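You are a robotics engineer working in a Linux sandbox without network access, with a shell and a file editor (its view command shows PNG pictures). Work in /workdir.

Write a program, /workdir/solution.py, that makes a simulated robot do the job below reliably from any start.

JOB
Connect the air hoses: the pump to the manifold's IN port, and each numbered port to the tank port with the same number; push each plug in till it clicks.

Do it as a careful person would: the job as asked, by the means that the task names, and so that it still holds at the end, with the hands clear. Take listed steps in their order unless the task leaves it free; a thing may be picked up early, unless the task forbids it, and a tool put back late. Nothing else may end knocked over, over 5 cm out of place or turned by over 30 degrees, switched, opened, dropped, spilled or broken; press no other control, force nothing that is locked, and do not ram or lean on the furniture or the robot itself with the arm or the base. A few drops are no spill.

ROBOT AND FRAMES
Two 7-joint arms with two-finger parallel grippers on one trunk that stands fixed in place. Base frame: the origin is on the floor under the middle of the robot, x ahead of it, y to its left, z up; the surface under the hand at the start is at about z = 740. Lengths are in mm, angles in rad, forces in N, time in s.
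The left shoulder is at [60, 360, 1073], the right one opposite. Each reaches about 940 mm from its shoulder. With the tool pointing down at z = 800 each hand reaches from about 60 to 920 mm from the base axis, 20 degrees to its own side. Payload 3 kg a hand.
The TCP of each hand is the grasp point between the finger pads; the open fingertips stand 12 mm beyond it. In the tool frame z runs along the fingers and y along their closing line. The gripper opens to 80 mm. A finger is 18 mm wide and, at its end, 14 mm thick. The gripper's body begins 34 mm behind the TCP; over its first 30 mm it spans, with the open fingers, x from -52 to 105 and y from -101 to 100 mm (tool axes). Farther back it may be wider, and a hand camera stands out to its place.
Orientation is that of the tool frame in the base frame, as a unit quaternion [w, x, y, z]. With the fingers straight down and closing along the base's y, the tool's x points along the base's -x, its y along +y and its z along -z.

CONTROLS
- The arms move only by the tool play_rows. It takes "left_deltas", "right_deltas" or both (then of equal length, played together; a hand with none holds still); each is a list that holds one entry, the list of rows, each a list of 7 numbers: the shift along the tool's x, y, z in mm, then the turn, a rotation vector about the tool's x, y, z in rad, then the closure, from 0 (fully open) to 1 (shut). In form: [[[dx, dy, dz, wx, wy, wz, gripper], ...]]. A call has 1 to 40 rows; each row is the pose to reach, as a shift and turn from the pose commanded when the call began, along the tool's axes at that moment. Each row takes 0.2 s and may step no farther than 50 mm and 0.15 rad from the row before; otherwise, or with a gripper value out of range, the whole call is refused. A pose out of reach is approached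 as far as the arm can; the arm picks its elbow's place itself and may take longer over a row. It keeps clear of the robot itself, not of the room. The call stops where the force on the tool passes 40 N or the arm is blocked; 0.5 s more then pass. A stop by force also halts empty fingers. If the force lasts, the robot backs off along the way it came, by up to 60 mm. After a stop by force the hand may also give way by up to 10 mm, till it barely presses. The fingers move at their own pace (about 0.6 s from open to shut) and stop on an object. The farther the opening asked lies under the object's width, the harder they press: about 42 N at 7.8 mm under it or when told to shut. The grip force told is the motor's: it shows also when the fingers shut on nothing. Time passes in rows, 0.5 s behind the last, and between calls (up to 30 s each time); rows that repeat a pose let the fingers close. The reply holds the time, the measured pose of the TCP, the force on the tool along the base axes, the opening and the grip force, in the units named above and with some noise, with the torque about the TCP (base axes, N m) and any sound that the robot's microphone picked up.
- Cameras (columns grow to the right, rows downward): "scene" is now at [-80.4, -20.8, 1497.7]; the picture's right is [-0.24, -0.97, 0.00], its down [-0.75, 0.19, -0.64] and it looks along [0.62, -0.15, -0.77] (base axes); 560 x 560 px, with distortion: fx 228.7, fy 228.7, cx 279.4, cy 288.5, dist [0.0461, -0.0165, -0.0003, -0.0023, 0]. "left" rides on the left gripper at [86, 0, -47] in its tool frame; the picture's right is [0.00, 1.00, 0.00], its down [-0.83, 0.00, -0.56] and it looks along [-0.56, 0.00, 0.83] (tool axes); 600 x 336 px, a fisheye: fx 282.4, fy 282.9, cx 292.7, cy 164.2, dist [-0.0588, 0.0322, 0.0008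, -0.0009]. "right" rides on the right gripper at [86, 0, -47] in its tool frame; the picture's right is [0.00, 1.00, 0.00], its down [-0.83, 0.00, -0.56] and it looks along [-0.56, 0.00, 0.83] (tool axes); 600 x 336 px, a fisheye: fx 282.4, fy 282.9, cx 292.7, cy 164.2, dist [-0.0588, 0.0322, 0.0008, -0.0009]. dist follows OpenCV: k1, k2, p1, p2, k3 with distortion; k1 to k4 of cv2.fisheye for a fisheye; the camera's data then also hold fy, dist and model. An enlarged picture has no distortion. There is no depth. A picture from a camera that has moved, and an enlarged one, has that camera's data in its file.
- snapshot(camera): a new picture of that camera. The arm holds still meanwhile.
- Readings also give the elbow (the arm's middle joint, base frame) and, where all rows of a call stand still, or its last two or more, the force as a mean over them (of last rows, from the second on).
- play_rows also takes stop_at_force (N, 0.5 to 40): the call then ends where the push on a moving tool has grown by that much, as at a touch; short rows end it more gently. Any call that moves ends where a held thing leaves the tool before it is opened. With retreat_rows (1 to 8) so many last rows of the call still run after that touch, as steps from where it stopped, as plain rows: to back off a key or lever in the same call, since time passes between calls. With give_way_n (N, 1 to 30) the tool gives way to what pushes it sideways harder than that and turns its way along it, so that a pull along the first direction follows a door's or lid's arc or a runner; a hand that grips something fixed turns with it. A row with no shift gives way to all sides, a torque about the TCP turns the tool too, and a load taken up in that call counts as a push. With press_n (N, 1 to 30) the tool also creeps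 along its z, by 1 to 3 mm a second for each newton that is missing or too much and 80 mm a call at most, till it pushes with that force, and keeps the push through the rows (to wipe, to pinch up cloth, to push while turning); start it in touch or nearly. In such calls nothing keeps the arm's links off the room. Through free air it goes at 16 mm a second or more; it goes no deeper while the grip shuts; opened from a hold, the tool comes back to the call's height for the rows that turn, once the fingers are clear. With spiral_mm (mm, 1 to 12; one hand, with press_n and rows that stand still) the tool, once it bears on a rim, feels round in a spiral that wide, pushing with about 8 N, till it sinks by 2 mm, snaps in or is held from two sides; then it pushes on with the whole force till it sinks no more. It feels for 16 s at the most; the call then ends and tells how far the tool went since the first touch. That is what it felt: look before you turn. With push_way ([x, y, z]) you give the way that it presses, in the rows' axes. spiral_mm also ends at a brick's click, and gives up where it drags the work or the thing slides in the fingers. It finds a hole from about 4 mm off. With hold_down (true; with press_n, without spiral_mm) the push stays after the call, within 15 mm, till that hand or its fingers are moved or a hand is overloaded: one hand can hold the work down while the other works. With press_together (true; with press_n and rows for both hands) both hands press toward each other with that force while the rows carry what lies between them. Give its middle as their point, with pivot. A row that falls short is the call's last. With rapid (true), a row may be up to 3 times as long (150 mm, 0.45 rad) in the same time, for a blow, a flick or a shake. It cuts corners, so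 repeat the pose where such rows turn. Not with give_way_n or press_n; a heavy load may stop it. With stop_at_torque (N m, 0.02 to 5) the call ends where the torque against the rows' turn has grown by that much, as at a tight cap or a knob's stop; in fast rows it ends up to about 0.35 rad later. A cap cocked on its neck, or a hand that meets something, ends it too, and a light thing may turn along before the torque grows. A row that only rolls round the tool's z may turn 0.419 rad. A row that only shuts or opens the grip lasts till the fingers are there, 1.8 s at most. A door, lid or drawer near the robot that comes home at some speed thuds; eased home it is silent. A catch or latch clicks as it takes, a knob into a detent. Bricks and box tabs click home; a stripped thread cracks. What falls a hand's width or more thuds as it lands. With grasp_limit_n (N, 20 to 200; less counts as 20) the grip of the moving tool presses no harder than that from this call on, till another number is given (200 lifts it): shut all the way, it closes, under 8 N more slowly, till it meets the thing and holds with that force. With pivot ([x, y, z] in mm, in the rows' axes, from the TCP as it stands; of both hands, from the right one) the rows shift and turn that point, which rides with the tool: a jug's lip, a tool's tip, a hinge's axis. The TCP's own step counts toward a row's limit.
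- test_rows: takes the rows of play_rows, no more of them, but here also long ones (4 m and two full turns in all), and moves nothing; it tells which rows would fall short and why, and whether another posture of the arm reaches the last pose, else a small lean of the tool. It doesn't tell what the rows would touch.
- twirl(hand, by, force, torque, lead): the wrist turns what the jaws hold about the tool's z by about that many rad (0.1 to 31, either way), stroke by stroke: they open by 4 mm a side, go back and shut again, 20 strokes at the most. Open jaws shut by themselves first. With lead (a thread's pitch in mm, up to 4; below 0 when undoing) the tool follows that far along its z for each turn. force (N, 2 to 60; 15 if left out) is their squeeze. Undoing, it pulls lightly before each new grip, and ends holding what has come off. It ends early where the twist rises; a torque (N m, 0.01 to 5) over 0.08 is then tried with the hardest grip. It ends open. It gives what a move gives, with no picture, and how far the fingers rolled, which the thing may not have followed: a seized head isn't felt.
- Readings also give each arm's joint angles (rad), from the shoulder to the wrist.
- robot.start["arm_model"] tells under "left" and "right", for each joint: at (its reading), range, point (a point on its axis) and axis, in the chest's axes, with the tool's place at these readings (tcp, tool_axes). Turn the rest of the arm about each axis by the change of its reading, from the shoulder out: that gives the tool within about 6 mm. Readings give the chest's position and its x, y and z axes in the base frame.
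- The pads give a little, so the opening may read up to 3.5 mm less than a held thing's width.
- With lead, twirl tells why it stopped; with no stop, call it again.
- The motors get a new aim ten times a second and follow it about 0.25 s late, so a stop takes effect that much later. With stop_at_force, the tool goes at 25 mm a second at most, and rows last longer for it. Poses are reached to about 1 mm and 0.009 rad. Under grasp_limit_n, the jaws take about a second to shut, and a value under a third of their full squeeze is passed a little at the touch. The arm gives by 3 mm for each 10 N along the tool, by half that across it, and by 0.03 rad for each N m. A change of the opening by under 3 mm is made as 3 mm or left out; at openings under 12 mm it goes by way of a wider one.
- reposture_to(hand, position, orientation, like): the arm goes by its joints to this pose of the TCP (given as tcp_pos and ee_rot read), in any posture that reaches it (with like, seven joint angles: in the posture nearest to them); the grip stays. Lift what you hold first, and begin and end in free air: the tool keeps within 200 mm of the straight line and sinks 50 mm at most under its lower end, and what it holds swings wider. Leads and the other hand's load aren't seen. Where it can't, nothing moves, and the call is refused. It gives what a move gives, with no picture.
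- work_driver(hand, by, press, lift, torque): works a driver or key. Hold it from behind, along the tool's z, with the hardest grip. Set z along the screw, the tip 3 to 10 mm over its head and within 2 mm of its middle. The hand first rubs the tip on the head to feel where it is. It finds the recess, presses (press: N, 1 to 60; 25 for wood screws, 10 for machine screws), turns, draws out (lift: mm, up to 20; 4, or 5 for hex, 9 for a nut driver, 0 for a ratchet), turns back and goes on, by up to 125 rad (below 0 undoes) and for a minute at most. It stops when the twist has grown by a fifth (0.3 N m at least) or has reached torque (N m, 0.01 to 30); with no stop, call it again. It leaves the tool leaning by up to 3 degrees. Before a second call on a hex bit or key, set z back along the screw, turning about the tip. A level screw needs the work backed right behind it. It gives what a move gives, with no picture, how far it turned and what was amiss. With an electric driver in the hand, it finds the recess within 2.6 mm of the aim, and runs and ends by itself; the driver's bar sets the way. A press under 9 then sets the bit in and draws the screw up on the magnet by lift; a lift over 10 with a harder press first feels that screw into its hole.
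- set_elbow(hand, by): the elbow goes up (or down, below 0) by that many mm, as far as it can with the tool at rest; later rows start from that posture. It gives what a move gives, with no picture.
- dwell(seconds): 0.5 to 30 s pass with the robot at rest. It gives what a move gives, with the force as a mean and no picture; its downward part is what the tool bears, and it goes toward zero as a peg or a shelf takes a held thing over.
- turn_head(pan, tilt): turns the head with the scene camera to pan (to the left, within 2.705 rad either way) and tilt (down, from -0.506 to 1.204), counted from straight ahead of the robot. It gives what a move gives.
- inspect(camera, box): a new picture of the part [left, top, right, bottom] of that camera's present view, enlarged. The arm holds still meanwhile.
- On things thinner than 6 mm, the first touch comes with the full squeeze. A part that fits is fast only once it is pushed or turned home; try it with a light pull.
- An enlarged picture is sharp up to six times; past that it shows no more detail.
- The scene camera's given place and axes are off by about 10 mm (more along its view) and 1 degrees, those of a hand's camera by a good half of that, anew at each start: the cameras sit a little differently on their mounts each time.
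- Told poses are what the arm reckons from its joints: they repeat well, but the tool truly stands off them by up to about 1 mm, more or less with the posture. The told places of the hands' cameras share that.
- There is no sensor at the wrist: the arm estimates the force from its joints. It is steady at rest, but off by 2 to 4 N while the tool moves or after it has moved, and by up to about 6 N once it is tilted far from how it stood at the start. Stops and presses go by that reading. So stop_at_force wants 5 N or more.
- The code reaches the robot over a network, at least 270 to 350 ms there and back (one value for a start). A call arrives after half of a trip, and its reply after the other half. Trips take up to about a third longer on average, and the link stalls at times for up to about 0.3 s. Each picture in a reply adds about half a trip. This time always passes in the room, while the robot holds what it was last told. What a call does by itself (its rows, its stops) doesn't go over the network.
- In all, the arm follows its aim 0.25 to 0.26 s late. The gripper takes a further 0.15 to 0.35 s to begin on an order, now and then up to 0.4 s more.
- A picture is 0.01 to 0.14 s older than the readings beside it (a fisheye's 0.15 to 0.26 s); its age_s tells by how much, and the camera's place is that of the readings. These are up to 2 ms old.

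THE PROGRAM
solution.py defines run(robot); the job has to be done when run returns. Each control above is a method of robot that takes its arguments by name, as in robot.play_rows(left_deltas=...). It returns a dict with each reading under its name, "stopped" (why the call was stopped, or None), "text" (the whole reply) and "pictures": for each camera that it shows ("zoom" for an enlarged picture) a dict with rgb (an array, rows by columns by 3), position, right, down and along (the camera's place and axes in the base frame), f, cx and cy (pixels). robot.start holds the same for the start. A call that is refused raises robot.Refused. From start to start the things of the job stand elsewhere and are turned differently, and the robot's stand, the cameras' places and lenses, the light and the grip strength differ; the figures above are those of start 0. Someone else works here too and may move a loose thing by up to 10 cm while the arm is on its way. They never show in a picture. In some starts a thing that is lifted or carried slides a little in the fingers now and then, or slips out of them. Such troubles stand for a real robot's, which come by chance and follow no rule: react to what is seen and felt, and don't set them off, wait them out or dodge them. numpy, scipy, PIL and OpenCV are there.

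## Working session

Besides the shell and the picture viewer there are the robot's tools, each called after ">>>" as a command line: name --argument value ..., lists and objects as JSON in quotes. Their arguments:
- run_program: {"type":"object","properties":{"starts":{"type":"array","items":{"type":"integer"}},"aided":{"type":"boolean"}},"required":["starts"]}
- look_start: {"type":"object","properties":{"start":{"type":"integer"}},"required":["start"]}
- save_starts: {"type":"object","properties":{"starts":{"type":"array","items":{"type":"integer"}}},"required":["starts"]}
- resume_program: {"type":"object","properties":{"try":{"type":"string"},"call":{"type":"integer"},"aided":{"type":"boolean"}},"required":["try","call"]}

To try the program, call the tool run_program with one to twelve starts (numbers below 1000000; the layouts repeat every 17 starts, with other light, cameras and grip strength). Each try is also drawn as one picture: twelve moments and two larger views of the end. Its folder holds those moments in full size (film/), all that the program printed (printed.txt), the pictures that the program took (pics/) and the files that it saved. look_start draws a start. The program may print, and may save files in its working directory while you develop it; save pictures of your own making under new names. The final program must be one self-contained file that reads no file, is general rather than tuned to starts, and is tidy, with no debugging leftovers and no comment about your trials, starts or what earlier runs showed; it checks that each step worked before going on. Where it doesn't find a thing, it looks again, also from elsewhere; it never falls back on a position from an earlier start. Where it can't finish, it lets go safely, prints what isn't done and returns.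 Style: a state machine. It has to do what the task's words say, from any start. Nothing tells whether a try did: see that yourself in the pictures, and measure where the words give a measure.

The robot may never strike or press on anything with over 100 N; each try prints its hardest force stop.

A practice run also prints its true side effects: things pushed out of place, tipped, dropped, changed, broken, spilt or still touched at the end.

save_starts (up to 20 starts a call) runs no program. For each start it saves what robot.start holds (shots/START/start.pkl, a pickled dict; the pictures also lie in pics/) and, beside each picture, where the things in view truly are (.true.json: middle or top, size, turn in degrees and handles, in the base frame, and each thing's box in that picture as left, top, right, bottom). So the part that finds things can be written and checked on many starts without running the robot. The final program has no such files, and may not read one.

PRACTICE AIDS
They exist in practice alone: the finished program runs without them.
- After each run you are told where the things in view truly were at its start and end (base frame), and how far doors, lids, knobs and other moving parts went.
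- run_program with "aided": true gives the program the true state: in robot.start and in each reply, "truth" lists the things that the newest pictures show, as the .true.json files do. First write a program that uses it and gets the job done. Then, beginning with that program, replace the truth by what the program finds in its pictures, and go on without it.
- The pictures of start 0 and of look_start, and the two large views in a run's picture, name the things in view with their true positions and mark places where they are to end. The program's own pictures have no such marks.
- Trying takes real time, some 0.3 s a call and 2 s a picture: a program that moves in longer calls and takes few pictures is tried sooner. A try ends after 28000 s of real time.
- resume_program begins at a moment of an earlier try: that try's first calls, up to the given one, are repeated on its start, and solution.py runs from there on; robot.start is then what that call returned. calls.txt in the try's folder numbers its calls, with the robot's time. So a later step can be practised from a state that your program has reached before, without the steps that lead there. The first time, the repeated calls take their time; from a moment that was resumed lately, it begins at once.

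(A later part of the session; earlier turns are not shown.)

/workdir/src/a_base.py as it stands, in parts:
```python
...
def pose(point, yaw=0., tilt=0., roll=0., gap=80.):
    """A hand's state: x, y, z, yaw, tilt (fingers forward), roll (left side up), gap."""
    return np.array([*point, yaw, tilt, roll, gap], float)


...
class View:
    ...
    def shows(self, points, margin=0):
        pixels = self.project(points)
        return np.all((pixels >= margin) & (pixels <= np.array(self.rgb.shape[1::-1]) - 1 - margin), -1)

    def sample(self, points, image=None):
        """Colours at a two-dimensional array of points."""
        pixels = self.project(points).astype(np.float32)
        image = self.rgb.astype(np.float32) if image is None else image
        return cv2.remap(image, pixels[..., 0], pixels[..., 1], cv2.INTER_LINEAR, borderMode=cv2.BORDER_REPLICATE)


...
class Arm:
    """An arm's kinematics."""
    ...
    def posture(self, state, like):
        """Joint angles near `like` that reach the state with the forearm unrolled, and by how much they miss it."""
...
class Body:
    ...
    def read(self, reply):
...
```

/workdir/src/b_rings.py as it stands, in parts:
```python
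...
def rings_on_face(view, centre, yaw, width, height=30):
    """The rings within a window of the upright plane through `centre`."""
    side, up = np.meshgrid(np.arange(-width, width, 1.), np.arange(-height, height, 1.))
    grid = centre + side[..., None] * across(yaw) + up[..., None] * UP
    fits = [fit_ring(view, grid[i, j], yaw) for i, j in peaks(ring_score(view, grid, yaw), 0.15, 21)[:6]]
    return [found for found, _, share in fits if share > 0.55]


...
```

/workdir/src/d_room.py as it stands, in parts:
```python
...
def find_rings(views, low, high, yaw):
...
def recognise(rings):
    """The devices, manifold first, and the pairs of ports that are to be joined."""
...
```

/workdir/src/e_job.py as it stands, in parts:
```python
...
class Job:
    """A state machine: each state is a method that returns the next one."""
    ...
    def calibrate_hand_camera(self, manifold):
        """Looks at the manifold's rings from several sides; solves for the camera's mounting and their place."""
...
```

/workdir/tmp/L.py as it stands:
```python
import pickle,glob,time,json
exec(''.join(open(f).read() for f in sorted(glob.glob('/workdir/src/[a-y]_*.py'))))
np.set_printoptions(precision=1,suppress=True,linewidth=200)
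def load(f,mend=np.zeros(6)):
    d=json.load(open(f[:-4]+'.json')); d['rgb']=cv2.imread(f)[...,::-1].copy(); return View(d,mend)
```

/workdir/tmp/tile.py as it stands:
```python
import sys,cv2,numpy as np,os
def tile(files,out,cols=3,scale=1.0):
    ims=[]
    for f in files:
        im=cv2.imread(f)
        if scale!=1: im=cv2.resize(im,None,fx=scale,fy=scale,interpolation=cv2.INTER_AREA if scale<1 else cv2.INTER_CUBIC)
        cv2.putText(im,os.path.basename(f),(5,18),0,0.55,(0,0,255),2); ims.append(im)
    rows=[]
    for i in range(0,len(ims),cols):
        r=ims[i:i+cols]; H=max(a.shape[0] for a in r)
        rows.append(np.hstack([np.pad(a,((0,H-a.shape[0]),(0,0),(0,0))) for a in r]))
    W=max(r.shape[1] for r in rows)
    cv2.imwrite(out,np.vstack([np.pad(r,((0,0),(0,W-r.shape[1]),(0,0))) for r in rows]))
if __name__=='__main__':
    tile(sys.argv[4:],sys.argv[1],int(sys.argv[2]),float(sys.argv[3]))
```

```bash
cd /workdir; for s in 18 26; do echo == $s; grep -v '^      ' runs/036_start$s/log.txt | tail -n +18 | cut -c1-210 | head -48; done; echo == 31;  grep -E 'pitch|hold|!!|STOP|HEARD|snap|free|repost|cal' runs/036_start31/log.txt | cut -c1-170
```

```text
== 18
>> spread 62 118.0
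>> survey 65 132.3
hoses 10 [[(49, -171, -92), (49, 367, 88)], [(174, -270, -90), (166, 266, 80)], [(279, -269, -91), (276, 269, 88)], [(334, -268, -92), (331, 271, 88)], [(389, -269, -92), (386, 270, 88)]] mate None
>> spread 69 136.4
>> survey 72 150.0
   repost 74 left
hoses 10 [[(118, -171, -88), (110, 366, 81)], [(174, -270, -90), (166, 266, 80)], [(278, -269, -91), (276, 269, 88)], [(334, -268, -92), (331, 271, 88)], [(389, -269, -92), (386, 270, 88)]] mate None
>> pick 77 155.4
>> sight_port 89 180.0
   hold [ 1.5  0.5 -1.5] 0.52 nose [32.3 -0.2 -9.9] 11.5 true-model [-0.6 -0.2  0.3] 90 [ 0.5  0.7 -0.3  2.2 -0.  -0.2  0.4]
>> push 94 188.6 manifold -44.0
   pitch 1.26 [ 0.   0.  -0.2] true 0 [-0.5 -0.5 -0.5]
>> release 108 228.1
>> survey 109 230.5
hoses 9 [[(174, -270, -90), (165, 267, 80)], [(279, -269, -91), (276, 269, 88)], [(334, -268, -92), (331, 271, 88)], [(389, -269, -92), (386, 270, 88)]] mate (113, 400, 96)
>> pick 113 233.4
>> free_plug 113 233.4
>> survey 119 250.2
hoses 9 [[(174, -270, -90), (169, 266, 82)], [(278, -269, -92), (276, 269, 88)], [(334, -268, -92), (331, 271, 89)], [(389, -269, -92), (386, 270, 88)]] mate (155, 338, 86)
>> pick 123 254.4
>> sight_port 135 278.8
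   hold [ 1.5  0.5 -2. ] 0.54 nose [ 32.   -0.2 -10.5] 11.5 true-model [-0.4 -0.2 -0.1] 90 [ 1.1  1.  -0.5  1.5  0.   0.3  0.8]
>> push 140 287.1 left tank 42.0
   pitch 11.23 [ 0.  0. -3.] true 0 [ 0.1  0.5 -0.6]
!! Trouble('the plug has tipped in the fingers') [705.7 128.2 804.2  -0.    0.6  -0.   11.5] [ 0.6 -1.2  0.5] [ 1.1  1.1 -0.5  1.3  0.   0.4  0.9]
>> recover 142 290.4
>> survey 147 302.7
   repost 149 right
hoses 8 [[(174, -270, -90), (171, 265, 84)], [(278, -269, -92), (276, 269, 88)], [(334, -268, -92), (331, 271, 88)]] mate (152, 338, 80)
>> pick 152 309.3
>> sight_port 164 333.8
   hold [ 0.9  1.  -2.7] 0.57 nose [ 31.2   0.2 -12.2] 11.2 true-model [-0.6 -0.5  0.1] 90 [ 1.1  1.  -0.5  1.5  0.   0.3  0.9]
>> push 169 342.6 left tank 42.0
   pitch 10.77 [ 0.   0.  -3.8] true 0 [ 0.3 -0.8 -0.5]
!! Trouble('the plug has tipped in the fingers') [706.2 128.1 806.7  -0.    0.6  -0.   11.2] [-0.9  0.7 -1.7] [ 1.1  1.1 -0.5  1.3  0.   0.4  0.9]
>> recover 171 345.6
>> survey 176 357.8
   repost 178 right
hoses 8 [[(174, -271, -91), (175, 266, 89)], [(279, -269, -91), (276, 270, 88)], [(334, -268, -92), (331, 271, 88)]] mate (147, 337, 78)
>> pick 181 364.2
>> free_plug 192 386.2
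>> survey 198 401.2
   repost 200 right
!! Trouble('the next plug is not in sight') [ 599.8 -400.3 1050.     0.    -0.     0.    26.4] [ 0.   0.7 -0.6] [-0.7  0.   0.7  2.1 -0.   1.  -0.1]
>> recover 203 407.6
>> survey 205 415.0
   repost 207 right
!! Trouble('the next plug is not in sight') [ 599.7 -400.4 1050.     0.    -0.     0.    26.4] [ 0.4  0.7 -0.7] [-0.7  0.   0.7  2.1 -0.   1.  -0.1]
== 26
   repost 61 right
hoses 10 [[(49, -170, -90), (49, 367, 90)], [(87, -270, -90), (87, 267, 89)], [(277, -269, -90), (275, 269, 90)], [(331, -268, -90), (331, 270, 90)], [(386, -269, -90), (385, 269, 90)]] mate None
>> spread 64 119.8
>> survey 67 133.9
   repost 69 right
hoses 10 [[(49, -170, -90), (49, 367, 90)], [(173, -271, -88), (167, 267, 84)], [(276, -269, -90), (275, 269, 90)], [(331, -268, -90), (331, 270, 90)], [(386, -269, -90), (385, 269, 90)]] mate None
>> spread 72 139.9
>> survey 75 153.3
   repost 77 left
   repost 78 right
hoses 10 [[(117, -171, -89), (112, 366, 84)], [(173, -271, -88), (167, 267, 84)], [(276, -269, -90), (275, 269, 91)], [(331, -268, -90), (331, 270, 90)], [(386, -269, -90), (385, 269, 90)]] mate None
>> pick 81 160.7
>> sight_port 91 182.2
   hold [ 1.   0.2 -1.1] 0.68 nose [ 31.1   0.5 -10.3] 11.5 true-model [-0.4  0.2  1.2] 93 [ 0.4  0.7 -0.2  2.  -0.  -0.1  0.3]
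>> push 96 190.5 manifold -44.0
   pitch 3.55 [ 0.   0.  -0.6] true 3 [-0.5 -0.1  0.1]
>> release 108 221.5
>> survey 109 223.8
hoses 9 [[(173, -271, -88), (167, 267, 84)], [(276, -269, -90), (275, 269, 91)], [(331, -268, -90), (331, 270, 90)], [(386, -269, -90), (385, 269, 90)]] mate (115, 403, 98)
>> pick 113 226.7
>> free_plug 113 226.7
>> survey 119 242.0
hoses 9 [[(173, -271, -88), (169, 266, 86)], [(276, -269, -90), (275, 269, 90)], [(331, -268, -90), (331, 270, 90)], [(386, -269, -90), (385, 269, 90)]] mate (157, 338, 89)
>> pick 123 246.5
>> sight_port 134 269.5
   hold [ 1.5  0.4 -1.4] 0.59 nose [ 33.1   0.7 -10.2] 11.2 true-model [-0.4  0.4  0.9] 91 [ 1.   1.1 -0.5  1.4  0.   0.3  0.8]
>> push 139 277.8 left tank 42.0
   pitch 4.58 [0.  0.  0.2] true 1 [ 0.2 -0.6 -1.4]
!! Trouble('the plug has tipped in the fingers') [737.8 129.1 804.7   0.    0.6   0.   11.2] [ 1.4  3.2 -1. ] [ 1.   1.2 -0.5  1.1  0.   0.4  0.8]
>> recover 141 280.7
>> survey 146 292.8
   repost 148 right
hoses 9 [[(173, -271, -88), (173, 265, 88)], [(276, -269, -90), (275, 269, 90)], [(331, -268, -90), (331, 270, 90)], [(386, -269, -90), (385, 268, 90)]] mate (157, 340, 85)
>> pick 151 299.1
>> free_plug 162 320.5
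>> survey 168 332.4
   HEARD 169 ['heard: thud']
   repost 170 right
hoses 9 [[(173, -271, -88), (172, 265, 88)], [(276, -269, -90), (275, 269, 90)], [(331, -267, -90), (338, 271, 92)], [(386, -269, -90), (385, 269, 90)]] mate (326, 240, 85)
>> pick 173 338.8
>> free_plug 178 348.8
!! Trouble('the right hand has lost its hold') [452.2 -37.6 753.2   1.5   0.    0.    9.4] [1.3 0.6 1.8] [-0.1  0.7  0.6  2.3 -0.9  0.5 -0.2]
>> recover 183 360.6
>> survey 185 363.7
   repost 187 right
hoses 9 [[(173, -271, -88), (172, 265, 88)], [(276, -269, -90), (275, 269, 91)], [(331, -267, -90), (332, 272, 89)], [(386, -269, -90), (385, 268, 90)]] mate (322, 240, 81)
>> pick 190 370.3
>> free_plug 195 380.3
== 31
!! Trouble('the views of the manifold disagree') [ 578.8 -166.2  921.9   -0.6    0.3   -0.    25.9] [ 0.5 -0.5 -1.2] [ 1.7  0.7 -1.3  2.3  0.7  0.6  0.6]
   repost 28 right
!! Trouble('the views of the manifold disagree') [ 579.3 -165.1  921.4   -0.6    0.3    0.    25.9] [ 0.4 -0.5 -2.2] [ 1.7  0.7 -1.3  2.3  0.7  0.6  0.6]
   repost 55 right
cal 116 0.21
   repost 80 right
   repost 91 left
   repost 112 left
   repost 127 left
   hold [ 1.  -0.8 -0.7] 0.62 nose [31.6 -0.7 -9.3] 11.5 true-model [-0.4  0.8  0.5] 90 [ 0.5  0.6 -0.3  2.2 -0.  -0.2  0.4]
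   pitch 0.57 [ 0.   0.  -0.5] true 0 [ 0.   0.5 -0.1]
      18.7 [16.3 -0.7  0. ] [-6.7 -0.3 -1.1] [[766.0, -228.0, -89.0]] [91] [ 0.1 -0.2] heard: snap
   hold [ 1.5 -0.8 -1.2] 0.56 nose [ 32.1  -0.8 -10.1] 11.5 true-model [-0.1  0.8  0.9] 90 [ 1.1  1.  -0.5  1.6  0.   0.2  0.9]
   pitch 5.16 [ 0.   0.  -0.9] true 0 [ 0.2  0.3 -1.2]
!! Trouble('the plug has tipped in the fingers') [683.9 137.5 805.4   0.    0.6   0.   11.5] [-0.7 -1.5 -1. ] [ 1.1  1.1 -0.5  1.4  0.   0.3  0.9]
   repost 193 right
   hold [ 1.5 -0.6 -2. ] 0.59 nose [ 32.1  -0.7 -10.7] 11.5 true-model [-0.3  0.8  1.6] 91 [ 1.1  1.  -0.5  1.6  0.   0.2  0.9]
   pitch 5.61 [ 0.   0.  -0.2] true 2 [ 0.5  0.3 -1. ]
!! Trouble('the plug has tipped in the fingers') [684.6 137.3 804.9  -0.    0.6   0.   11.5] [ 1.  -0.7 -1.6] [ 1.1  1.1 -0.5  1.4  0.   0.4  0.9]
   repost 222 right
   hold [ 1.5 -0.5 -1.5] 0.55 nose [ 32.7  -0.4 -10.4] 11.5 true-model [-1.1  0.3  1.5] 90 [ 1.1  1.  -0.5  1.6  0.   0.2  0.9]
   pitch 4.47 [0.  0.  0.5] true 0 [-0.6 -0.1 -1.5]
      20.0 [16.3  3.7  1.4] [-8.8  5.8 -0.7] [[776.0, 97.0, -93.0]] [93] [0.1 0.4] heard: snap
   repost 263 right
   hold [ 1.5 -0.6 -1.6] 0.59 nose [ 32.8  -0.5 -10.3] 11.5 true-model [-1.6  0.6  0.7] 90 [-0.4  0.6  0.2  2.2  0.1 -0.3 -0.3]
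   pitch 0.8 [0.  0.  0.3] true 0 [-1.1  0.8 -0.6]
      16.1 [13.5 -1.9 -1.4] [-7.4 -0.3 -1.6] [[775.0, -456.0, -89.0]] [92] [-0.2 -0.2] heard: snap
   repost 300 right
   hold [ 1.5 -0.9 -1.5] 0.59 nose [ 32.1  -0.4 -10.8] 11.5 true-model [-0.   0.7  0.5] 90 [ 0.3  0.6 -0.2  2.2 -0.  -0.3  0.2]
   pitch 0.8 [0.  0.  0.5] true 0 [0.4 1.1 0. ]
      14.8 [11.2 -0.1 -1.9] [-11.1  -1.5  -0.3] [[769.0, -228.0, -89.0]] [94] [ 0.2 -0.2] heard: snap
   hold [ 0.5 -0.9 -1.3] 0.69 nose [31.2 -0.3 -9.7] 11.5 true-model [ 0.1  1.1 -0. ] 92 [ 0.8  0.7 -0.4  2.1 -0.  -0.1  0.5]
   pitch 1.03 [ 0.   0.  -0.5] true 2 [-1.   0.9  0.2]
      17.4 [14.9  0.5 -0.7] [-8.7 -0.3 -1.9] [[772.0, -228.0, -90.0]] [91] [ 0.1 -0.1] heard: snap
   repost 373 right
   hold [ 0.9 -1.1 -2.7] 0.55 nose [ 31.5  -2.7 -11.6] 11.1 true-model [0.5 0.6 0.6] 94 [ 1.1  0.9 -0.6  1.8  0.   0.1  0.8]
   pitch 3.78 [ 0.   0.  -1.4] true 4 [1.2 0.4 0.2]
      16.1 [13.8 -2.7 -0.7] [-8.1 -4.2 -1.2] [[782.0, 96.0, -90.0]] [92] [0.1 0.3] heard: snap
   repost 410 right
   hold [ 0.2 -0.4 -1.2] 0.66 nose [30.8 -0.  -9.3] 11.5 true-model [-0.6  0.8  0.2] 90 [-0.1  0.6  0.   2.2  0.  -0.3 -0.1]
   pitch 4.93 [0.  0.  0.1] true 0 [ 0.2  0.4 -1.4]
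!! Trouble('the plug has tipped in the fingers') [ 689.2 -416.2  803.8    0.     0.6    0.    11.5] [-2.4 -0.8 -2.1] [-0.2  0.7  0.1  2.2 -0.1 -0.3 -0.1]
   repost 438 right
   repost 440 right
   hold [ 1.  -1.  -0.4] 0.62 nose [31.9 -0.5 -9. ] 11.5 true-model [-0.9  0.5  0.4] 90 [-0.1  0.6  0.   2.2  0.  -0.3 -0.1]
   pitch 0.8 [ 0.   0.  -0.7] true 0 [-1.8  1.5 -0.4]
      13.5 [11.   0.5 -1.3] [-8.9  1.1 -2.9] [[778.0, -455.0, -89.0]] [91] [-0.1 -0.2] heard: snap
   hold [ 1.5 -0.6 -1.8] 0.56 nose [ 32.3  -0.4 -10. ] 11.5 true-model [-0.4  1.1  1.1] 90 [-0.   0.6  0.   2.2 -0.  -0.3  0. ]
   pitch 0.11 [0.  0.  0.6] true 0 [-0.9  1.2 -0.1]
      17.8 [16.7 -0.4 -0.7] [-5.  -0.8 -3.7] [[776.0, -227.0, -89.0]] [91] [ 0.1 -0.2] heard: snap
   hold [ 0.5 -0.6 -0.8] 0.73 nose [30.2 -0.5 -9.1] 11.5 true-model [0.1 1.4 0.2] 92 [ 0.9  0.8 -0.5  2.   0.  -0.1  0.6]
   pitch 1.26 [ 0.   0.  -0.8] true 2 [0.1 0.8 0.6]
      23.4 [22.1 -0.3 -0. ] [-6.5  1.1  0.1] [] [93] [ 0.4 -0. ] heard: snap
   repost 569 right
   hold [ 1.5 -0.5 -2.1] 0.57 nose [ 32.6  -0.6 -10.6] 11.5 true-model [-0.7  0.3  1.3] 90 [ 0.9  0.8 -0.5  2.   0.1 -0.1  0.5]
   pitch 0.57 [0.  0.  1.1] true 0 [-0.6  0.2  0.1]
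      13.8 [12.   0.5 -0.1] [-7.   0.5 -3.3] [[780.0, -48.0, -90.0]] [91] [0.2 0. ] heard: snap
   repost 610 right
```

```bash
cd /workdir && cat > tmp/pk.py <<'E'
exec(open('/workdir/tmp/L.py').read())
import sys; sys.path.insert(0,'/workdir/tmp')
from tile import tile
def level_pics(run):
    zs=sorted(glob.glob(f'/workdir/runs/{run}/pics/*_zoom.png')); out=[]
    for f in zs:
        d=json.load(open(f[:-4]+'.json'))
        if abs(d['along'][2]+0.39)<0.07 and d['f']>1200 and d['position'][2]<803: out.append(f)
    return out
E
python3 - <<'E'
exec(open('/workdir/tmp/pk.py').read())
a=level_pics('036_start18');b=level_pics('036_start26');c=level_pics('036_start31')
print(len(a),len(b),len(c))
tile(a[:2]+b[:2]+c[:2]+[c[4],c[-1]],'/workdir/tmp/a.png',4,0.65)
E
```

```text
3 2 13
```

View /workdir/tmp/a.png

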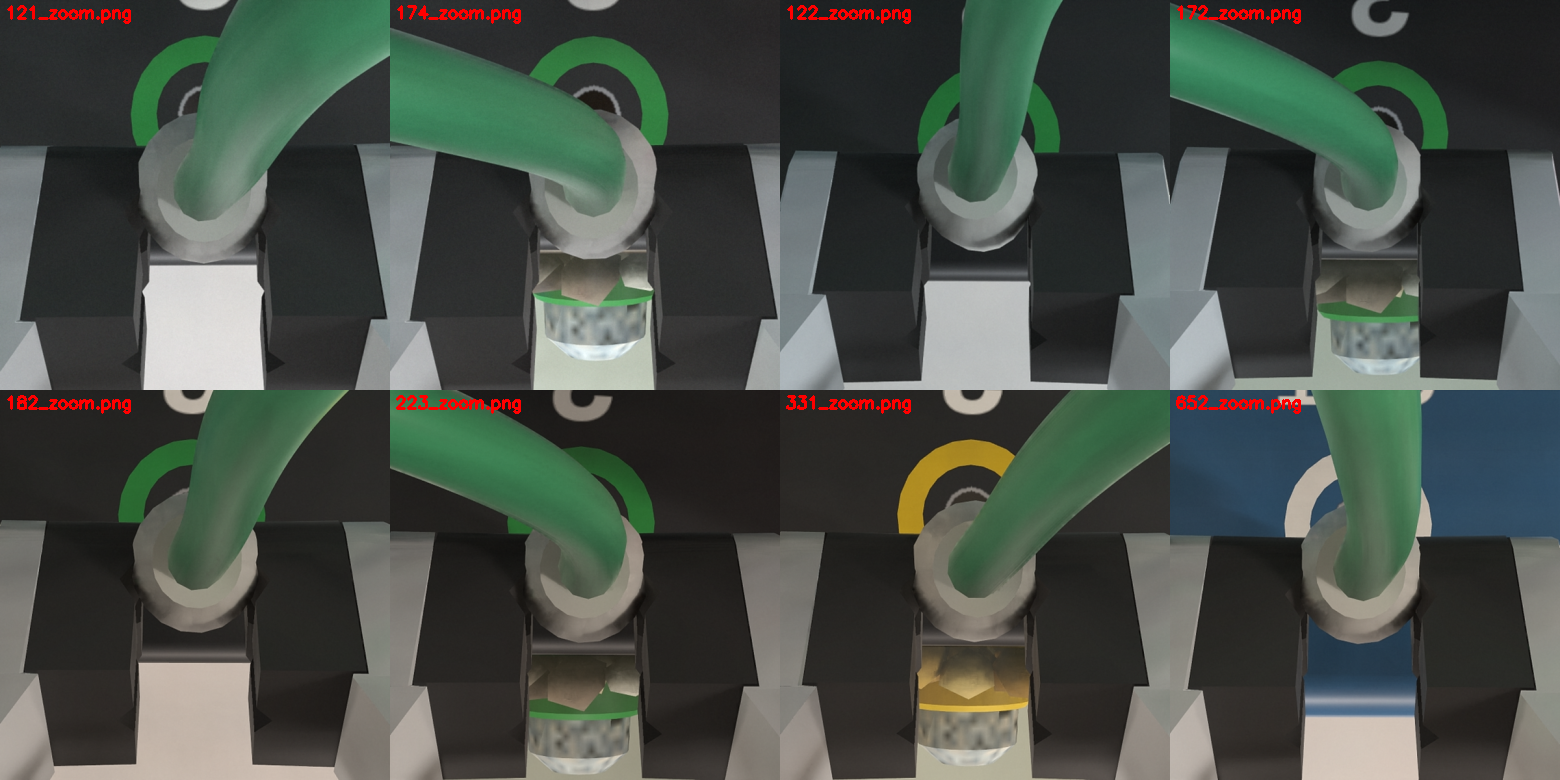

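```bash
cd /workdir && ls runs/036_start22/pics | grep png | head -16 | tr '\n' ' '; python3 - <<'E'
exec(open('/workdir/tmp/pk.py').read())
zs=sorted(glob.glob('/workdir/runs/036_start22/pics/*_zoom.png'))
tile(zs[3:9],'/workdir/tmp/a.png',3,0.8)
c=np.array([727.,-222,787]);yaw=-0.015
for f in zs[3:9]+zs[12:18]:
    v=load(f); r=sorted(rings_on_face(v,c,yaw,130,40),key=lambda r:r[1])
    print(f[-12:],[x.round(1).tolist() for x in r])
E
```

```text
000_left.png 000_right.png 000_scene.png 003_scene.png 004_zoom.png 005_zoom.png 006_zoom.png 010_zoom.png 014_zoom.png 017_zoom.png 021_zoom.png 025_zoom.png 029_zoom.png 036_scene.png 037_zoom.png 038_zoom.png 010_zoom.png [[725.1, -312.9, 787.2], [725.5, -268.8, 787.2], [726.1, -224.8, 787.0], [726.7, -180.7, 786.9], [727.0, -136.8, 786.9]]
014_zoom.png [[724.2, -312.8, 787.2], [724.9, -268.9, 786.8], [725.5, -224.9, 786.6], [725.8, -180.9, 786.8], [726.1, -137.1, 787.2]]
017_zoom.png [[723.7, -312.8, 786.8], [724.2, -268.8, 786.9], [724.7, -224.8, 786.8], [724.9, -181.2, 787.1], [724.9, -138.2, 787.7]]
021_zoom.png [[724.8, -312.6, 788.2], [725.5, -268.5, 788.1], [726.0, -224.5, 788.0], [726.9, -180.3, 787.7], [727.2, -136.5, 787.7]]
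025_zoom.png [[725.1, -313.7, 786.8], [725.7, -269.7, 786.7], [726.0, -225.5, 786.7], [726.3, -181.4, 786.7], [726.6, -137.5, 786.6]]
029_zoom.png [[725.4, -313.3, 787.7], [726.3, -269.9, 787.1], [726.8, -225.7, 787.0], [727.2, -181.6, 787.0], [727.7, -137.6, 786.8]]
043_zoom.png [[725.5, -313.0, 787.4], [725.6, -268.7, 787.4], [726.2, -224.7, 787.3], [726.7, -180.6, 787.1], [727.0, -136.7, 787.1]]
047_zoom.png [[724.4, -313.1, 787.2], [725.1, -269.1, 786.7], [725.4, -225.1, 787.1], [726.0, -181.1, 786.9], [726.2, -137.3, 787.3]]
050_zoom.png [[723.7, -312.7, 786.8], [724.1, -268.8, 786.9], [724.5, -224.9, 787.0], [724.7, -181.3, 787.2], [724.9, -138.1, 787.6]]
054_zoom.png [[724.6, -312.4, 787.9], [725.1, -268.5, 787.9], [725.9, -224.4, 787.7], [726.7, -180.3, 787.5], [726.9, -136.5, 787.5]]
058_zoom.png [[725.6, -313.7, 786.3], [725.8, -269.4, 786.3], [726.2, -225.3, 786.3], [726.6, -181.3, 786.2], [726.9, -137.3, 786.2]]
062_zoom.png [[725.6, -313.9, 787.4], [726.1, -269.8, 787.2], [726.7, -225.8, 787.1], [727.3, -181.7, 786.8], [727.6, -137.6, 786.9]]
```

View /workdir/tmp/a.png

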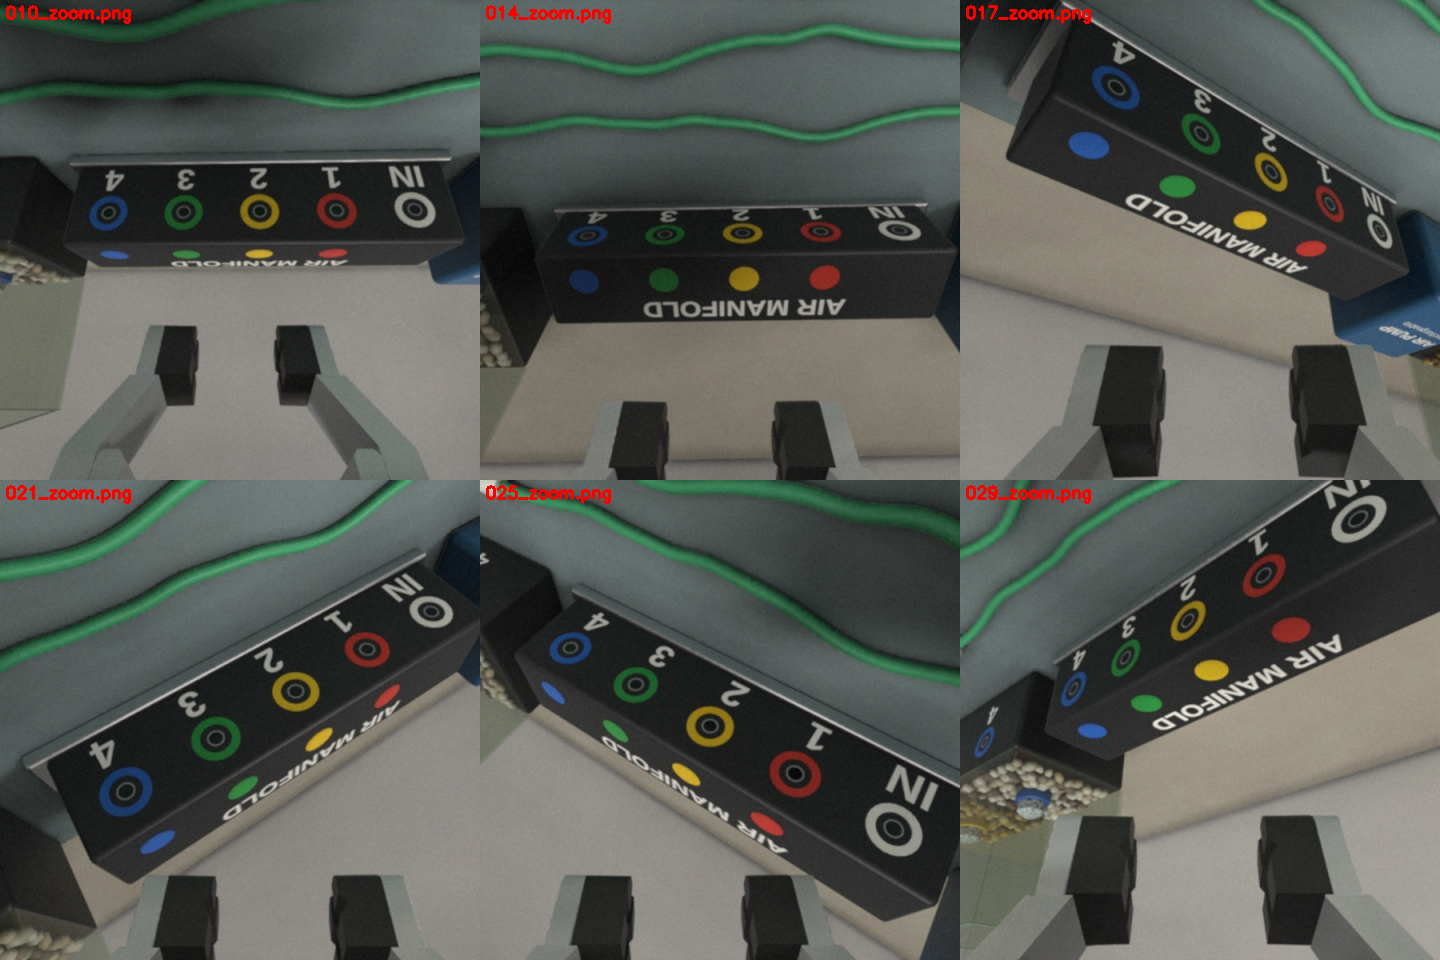

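```bash
cd /workdir && cat > tmp/cal.py <<'E'
exec(open('/workdir/tmp/pk.py').read())
class B: pass
def replay(run,k=0,verbose=True):
    zs=sorted(glob.glob(f'/workdir/runs/{run}/pics/*_zoom.png'))[9*k:9*k+9]
    w=100*min(k,2)
    devices,links=recognise(find_rings([load(f) for f in zs[:3]],(480-w,-700-w),(1000+w,280+w),0.))
    m=devices[0]
    j=Job.__new__(Job); j.body=B(); j.body.mend={'right':np.zeros(6)}; it=iter(zs[3:])
    def lf(*a):
        v=load(next(it),j.body.mend['right'])
        if verbose: print(m.centre,round(m.yaw,3),j.body.mend['right'][:3],j.body.mend['right'][3:]*57, [r.round(1).tolist() for r in sorted(rings_on_face(v,m.centre,m.yaw,130,40),key=lambda r:r[1])])
        return v
    j.look_from=lf
    try:
        fit=j.calibrate_hand_camera(m); print(run,'ok',len(fit.fun),np.std(fit.fun).round(2),fit.x[:3],fit.x[3:6]*57,fit.x[6:9])
    except Trouble as e: print(run,e)
E
python3 - <<'E'
exec(open('/workdir/tmp/cal.py').read())
replay('036_start22'); replay('036_start31')
E
```

```text
[ 760.9 -241.2  787. ] -0.034 [0. 0. 0.] [0. 0. 0.] []
[ 760.9 -241.2  787. ] -0.034 [0. 0. 0.] [0. 0. 0.] []
[ 760.9 -241.2  787. ] -0.034 [0. 0. 0.] [0. 0. 0.] []
[ 760.9 -241.2  787. ] -0.034 [0. 0. 0.] [0. 0. 0.] []
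[ 760.9 -241.2  787. ] -0.034 [0. 0. 0.] [0. 0. 0.] []
[ 760.9 -241.2  787. ] -0.034 [0. 0. 0.] [0. 0. 0.] []
036_start22 the views of the manifold disagree
[ 706.5 -192.3  787. ] 0.01 [0. 0. 0.] [0. 0. 0.] [[726.5, -316.2, 789.4], [726.9, -272.4, 789.4], [727.1, -228.4, 789.6], [727.8, -184.4, 789.5], [727.8, -140.4, 789.7], [728.9, -47.7, 789.7]]
[ 706.5 -192.3  787. ] 0.01 [0. 0. 0.] [0. 0. 0.] [[727.3, -316.0, 789.6], [727.9, -272.3, 789.2], [728.3, -228.4, 788.9], [729.0, -184.4, 788.5], [729.3, -140.2, 788.4], [730.5, -47.1, 787.5]]
[ 706.5 -192.3  787. ] 0.01 [0. 0. 0.] [0. 0. 0.] [[727.5, -271.4, 789.0], [727.9, -227.2, 789.0], [728.7, -182.7, 788.7], [729.2, -138.0, 788.6], [730.3, -44.3, 788.4]]
[ 724.9 -184.7  787. ] -0.014 [ 0.  -3.5  2.8] [0.1 0.1 0.1] [[728.0, -314.2, 785.1], [728.1, -270.1, 785.4], [728.0, -226.1, 785.7], [728.2, -182.2, 786.0], [728.1, -138.4, 786.3]]
[ 671.6 -210.6  787. ] 0.05 [  0.6 -35.8 -44.4] [ 0.9  3.  -1.7] [[670.3, -310.6, 771.1], [669.0, -267.3, 771.0], [667.3, -223.8, 771.0], [666.0, -180.2, 770.9], [664.1, -136.6, 771.1]]
[ 672.4 -224.5  787. ] 0.056 [-14.7 -38.2 -46.9] [-1.5  3.8 -2.4] [[703.1, -378.6, 794.8], [694.8, -279.0, 794.3], [690.7, -233.8, 794.3], [686.9, -189.0, 794.1], [683.1, -144.4, 793.9]]
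036_start31 the views of the manifold disagree
```

```bash
cd /workdir && cat >> tmp/pk.py <<'E'
def surveys(run):
    zs=sorted(glob.glob(f'/workdir/runs/{run}/pics/*_zoom.png'))
    sc=[f for f in zs if json.load(open(f[:-4]+'.json'))['position'][2]>1400]
    return [sc[i:i+3] for i in range(0,len(sc)-2,3)]
def ortho(fs,scale=1.0,low=(250,-680),high=(860,300),z=746):
    x,y=np.meshgrid(np.arange(high[0],low[0],-1/scale),np.arange(high[1],low[1],-1/scale),indexing='ij')
    g=np.stack([x,y,x*0+z],-1); out=np.zeros(x.shape+(3,),np.uint8)
    for f in fs:
        v=load(f); m=v.shows(g); out[m]=v.sample(g)[m].clip(0,255)
    out=out[...,::-1].copy(); cv2.putText(out,fs[0].split('/')[-3][:14]+' '+fs[0][-12:-9],(5,15),0,0.5,(0,0,255),1)
    return out
def show(sets,cols=2,scale=0.75):
    ims=[ortho(s,scale) for s in sets]
    while len(ims)%cols: ims.append(ims[0]*0)
    cv2.imwrite('/workdir/tmp/a.png',np.vstack([np.hstack(ims[i:i+cols]) for i in range(0,len(ims),cols)]))
E
python3 - <<'E'
exec(open('/workdir/tmp/pk.py').read())
a=surveys('036_start18'); b=surveys('036_start26'); print(len(a),len(b))
show([a[9],a[10],a[11],b[9],b[10],b[11]])
E
```

```text
15 15
```

View /workdir/tmp/a.png

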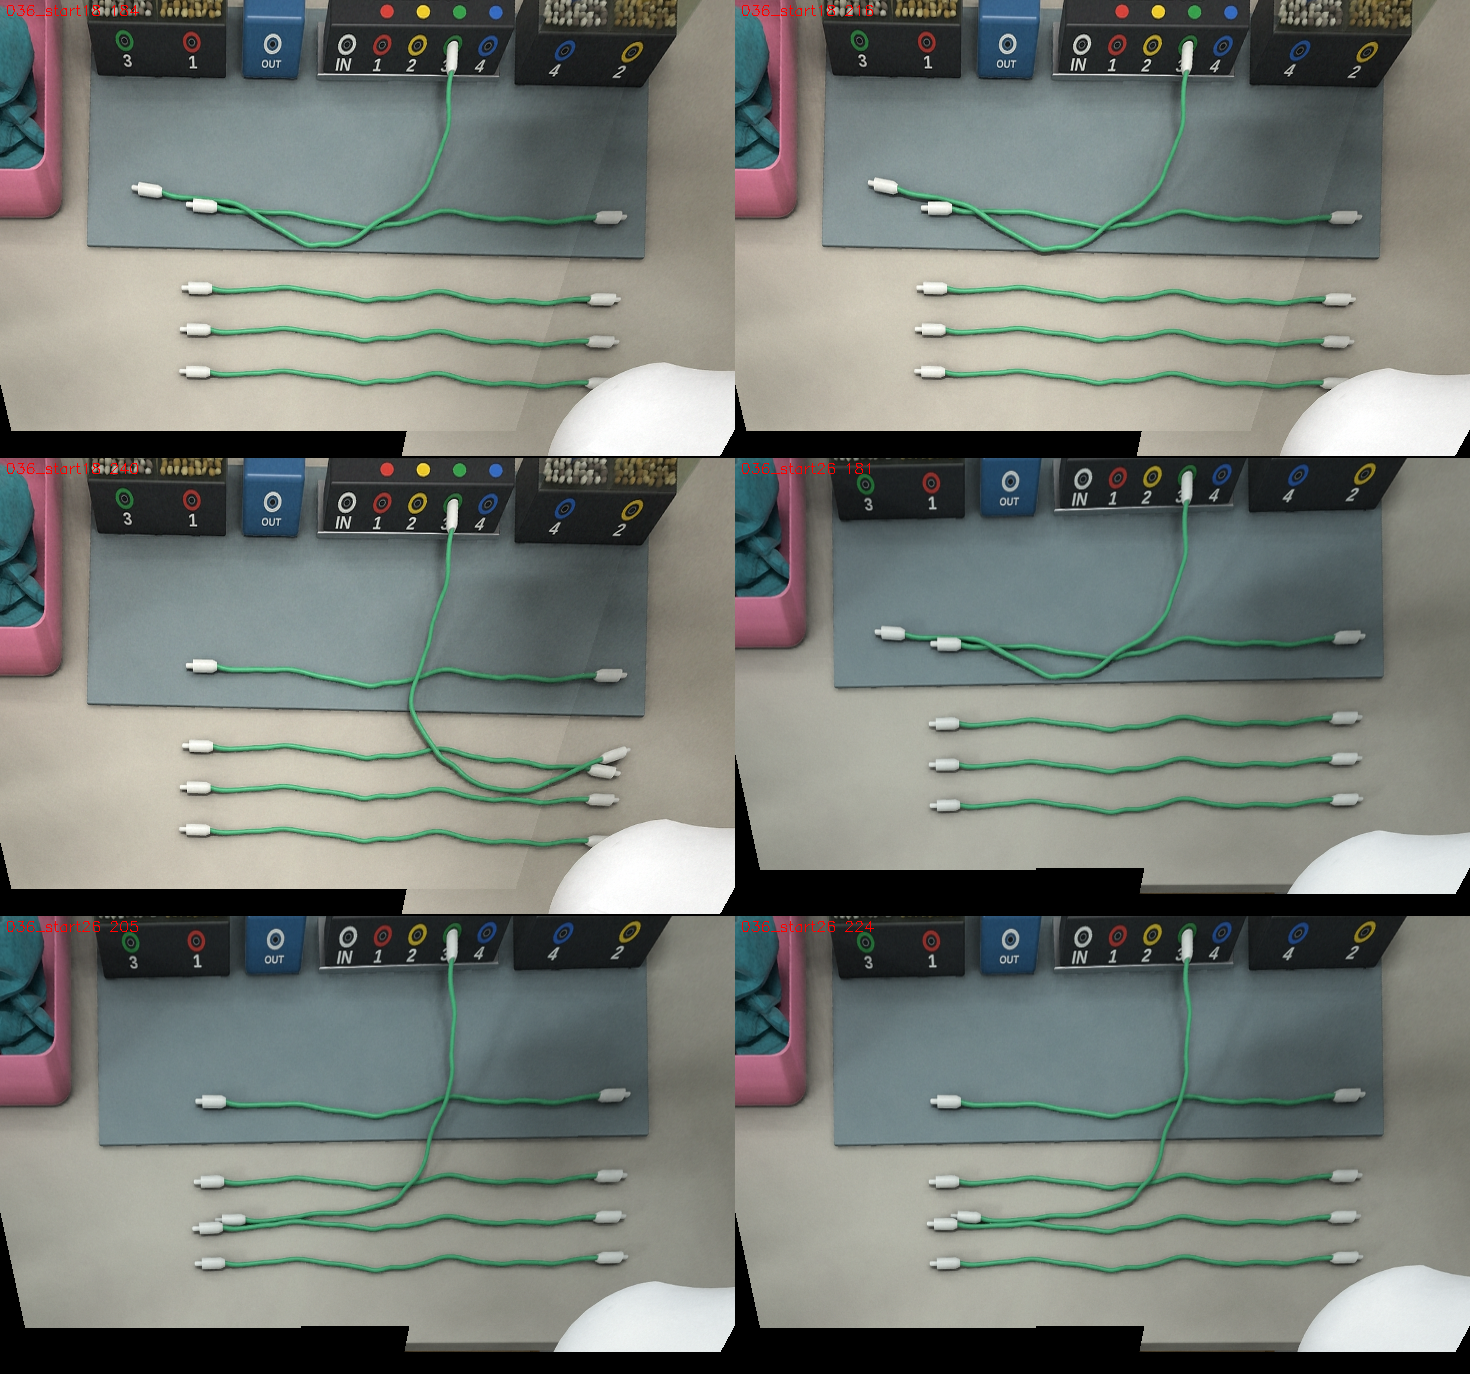

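```bash
cd /workdir && sed -n '160,178p' runs/036_start26/calls.txt | cut -c1-160; ls runs/036_start26/film; python3 - <<'E'
exec(open('/workdir/tmp/pk.py').read())
st=pickle.load(open('/workdir/shots/0/start.pkl','rb'))
for hand,pts in (('right',[(600,-400,1050),(680,-250,1050),(680,-200,1050),(700,-300,1050)]),('left',[(450,400,1050),(680,400,1050)])):
    A=Arm(st,hand)
    for p in pts:
        j,m=A.posture(pose(p),np.array([0.1,0.2,0,2.,0,1,0])); print(hand,p,j.round(2).tolist(),round(m,1))
E
for r in runs/035* runs/036*; do echo $r $(grep -c 'repost.*right' $r/log.txt) $(grep -c 'repost.*left' $r/log.txt); done
```

```text
160 317.1 s play_rows
161 319.3 s play_rows
162 320.5 s play_rows
163 320.9 s test_rows
164 321.3 s test_rows
165 324.7 s play_rows
166 326.6 s play_rows
167 328.8 s play_rows
168 332.4 s play_rows
169 336.7 s play_rows
170 338.8 s reposture_to
171 339.2 s inspect
172 339.8 s inspect
173 340.3 s inspect
174 343.4 s test_rows
175 343.7 s test_rows
176 347.8 s play_rows
177 348.8 s play_rows
178 349.3 s inspect
00_0s.png
01_23s.png
02_45s.png
03_76s.png
04_104s.png
05_138s.png
06_166s.png
07_209s.png
08_266s.png
09_332s.png
10_413s.png
11_495s.png
right (600, -400, 1050) [0.01, 0.0, -0.09, 2.12, 0.0, 1.02, -0.07] 0.0
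right (680, -250, 1050) [0.17, 0.26, 0.0, 1.78, -0.0, 1.1, 0.18] 0.0
right (680, -200, 1050) [0.25, 0.3, 0.01, 1.73, -0.0, 1.12, 0.25] 0.0
right (700, -300, 1050) [0.09, 0.3, -0.0, 1.72, 0.0, 1.12, 0.09] 0.0
left (450, 400, 1050) [-0.09, -0.45, -0.01, 2.59, -0.0, 1.01, -0.1] 0.0
left (680, 400, 1050) [-0.05, 0.24, -0.02, 1.81, 0.0, 1.09, -0.07] 0.0
runs/035_start10 0 0
runs/035_start3 0 0
runs/036_start18 9 3
runs/036_start22 6 0
runs/036_start26 13 3
runs/036_start31 13 3
```

View /workdir/runs/036_start26/film.png

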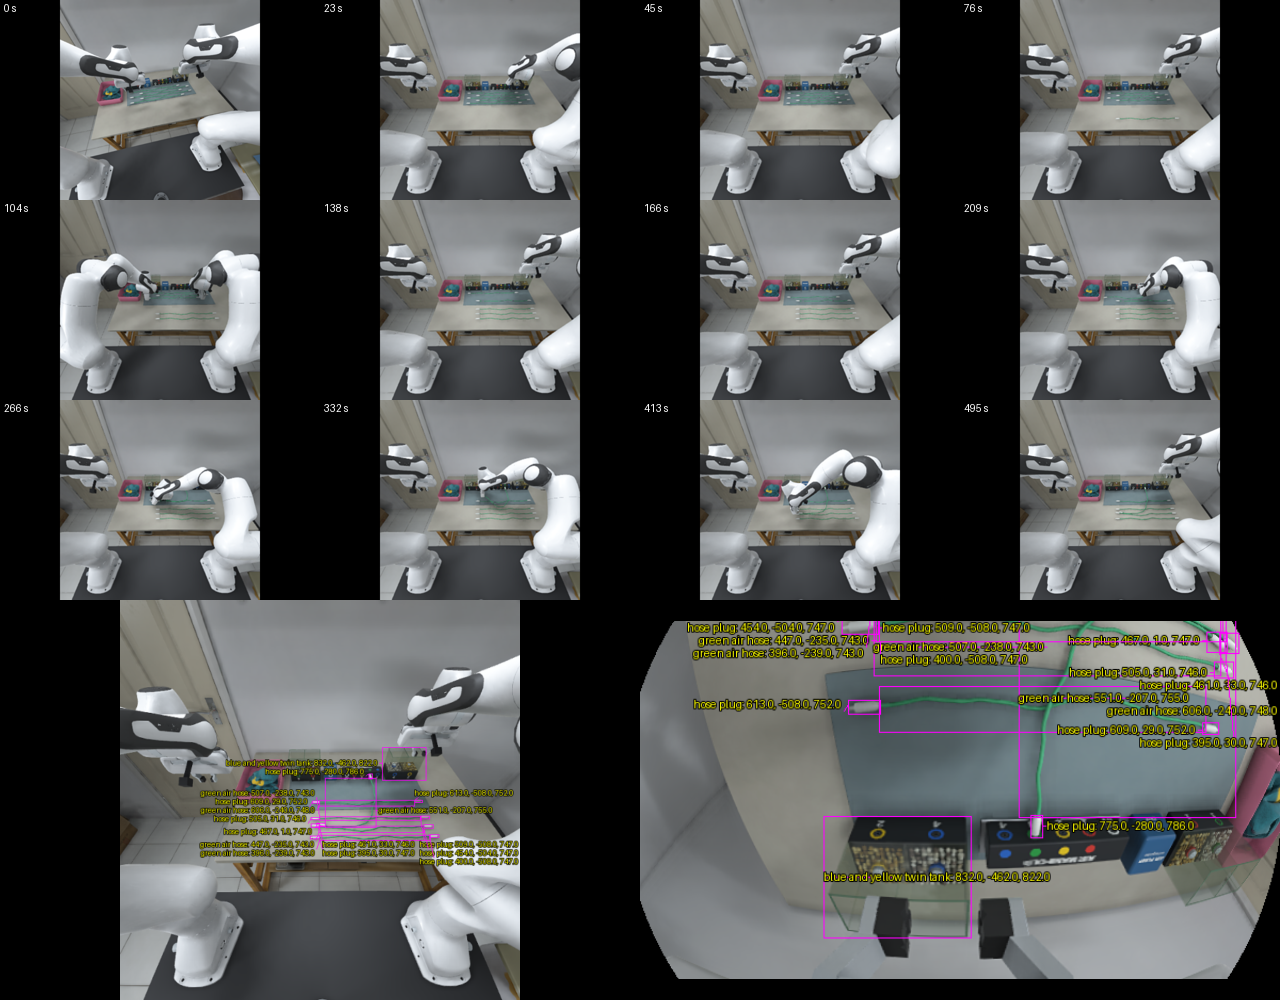

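```bash
cd /workdir && python3 - <<'E'
import cv2,numpy as np
a=cv2.imread('runs/036_start26/film/09_332s.png'); print(a.shape)
h,w=a.shape[:2]
cv2.imwrite('tmp/a.png',cv2.resize(a[int(h*.3):int(h*.68),int(w*.15):int(w*.7)],None,fx=4,fy=4,interpolation=cv2.INTER_CUBIC))
E
```

```text
(400, 640, 3)
```

View /workdir/tmp/a.png

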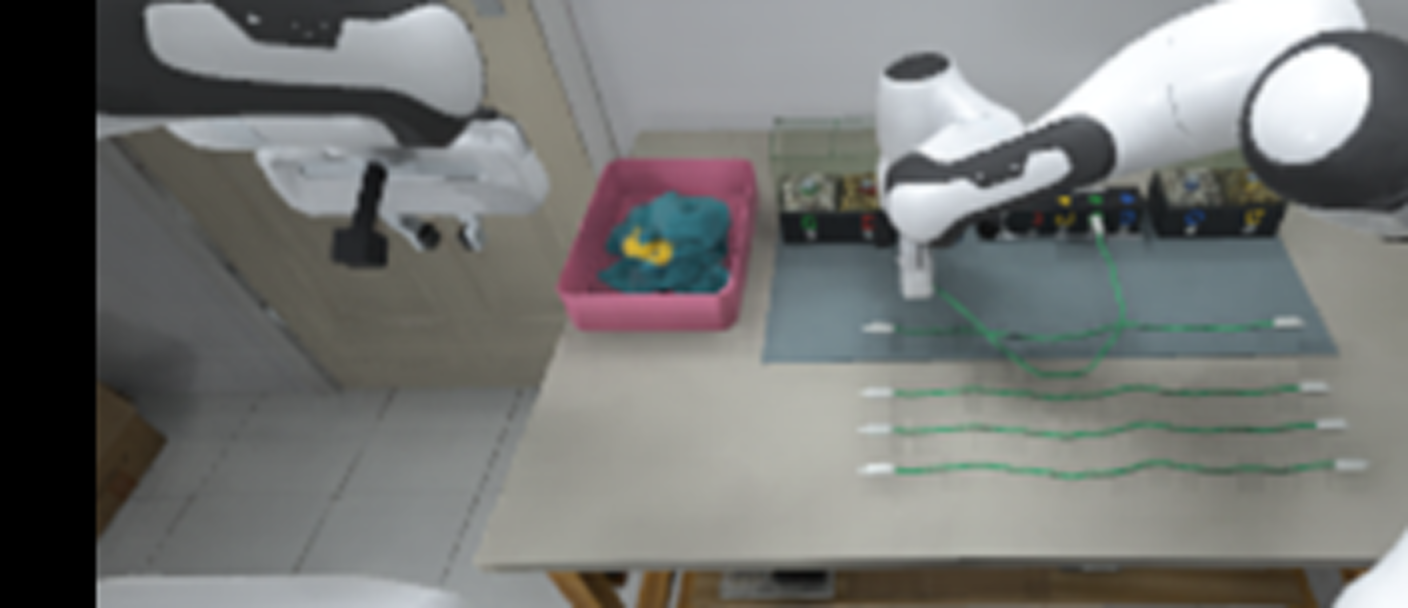

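```bash
cd /workdir && python3 - <<'E'
exec(open('/workdir/tmp/pk.py').read())
a=surveys('036_start18'); b=surveys('036_start31'); c=surveys('035_start3'); print(len(a),len(b),len(c))
show([a[1],a[3],a[6],b[4],b[8],b[12],c[3],c[10],c[-1]],3,0.5)
E
```

```text
15 22 19
```

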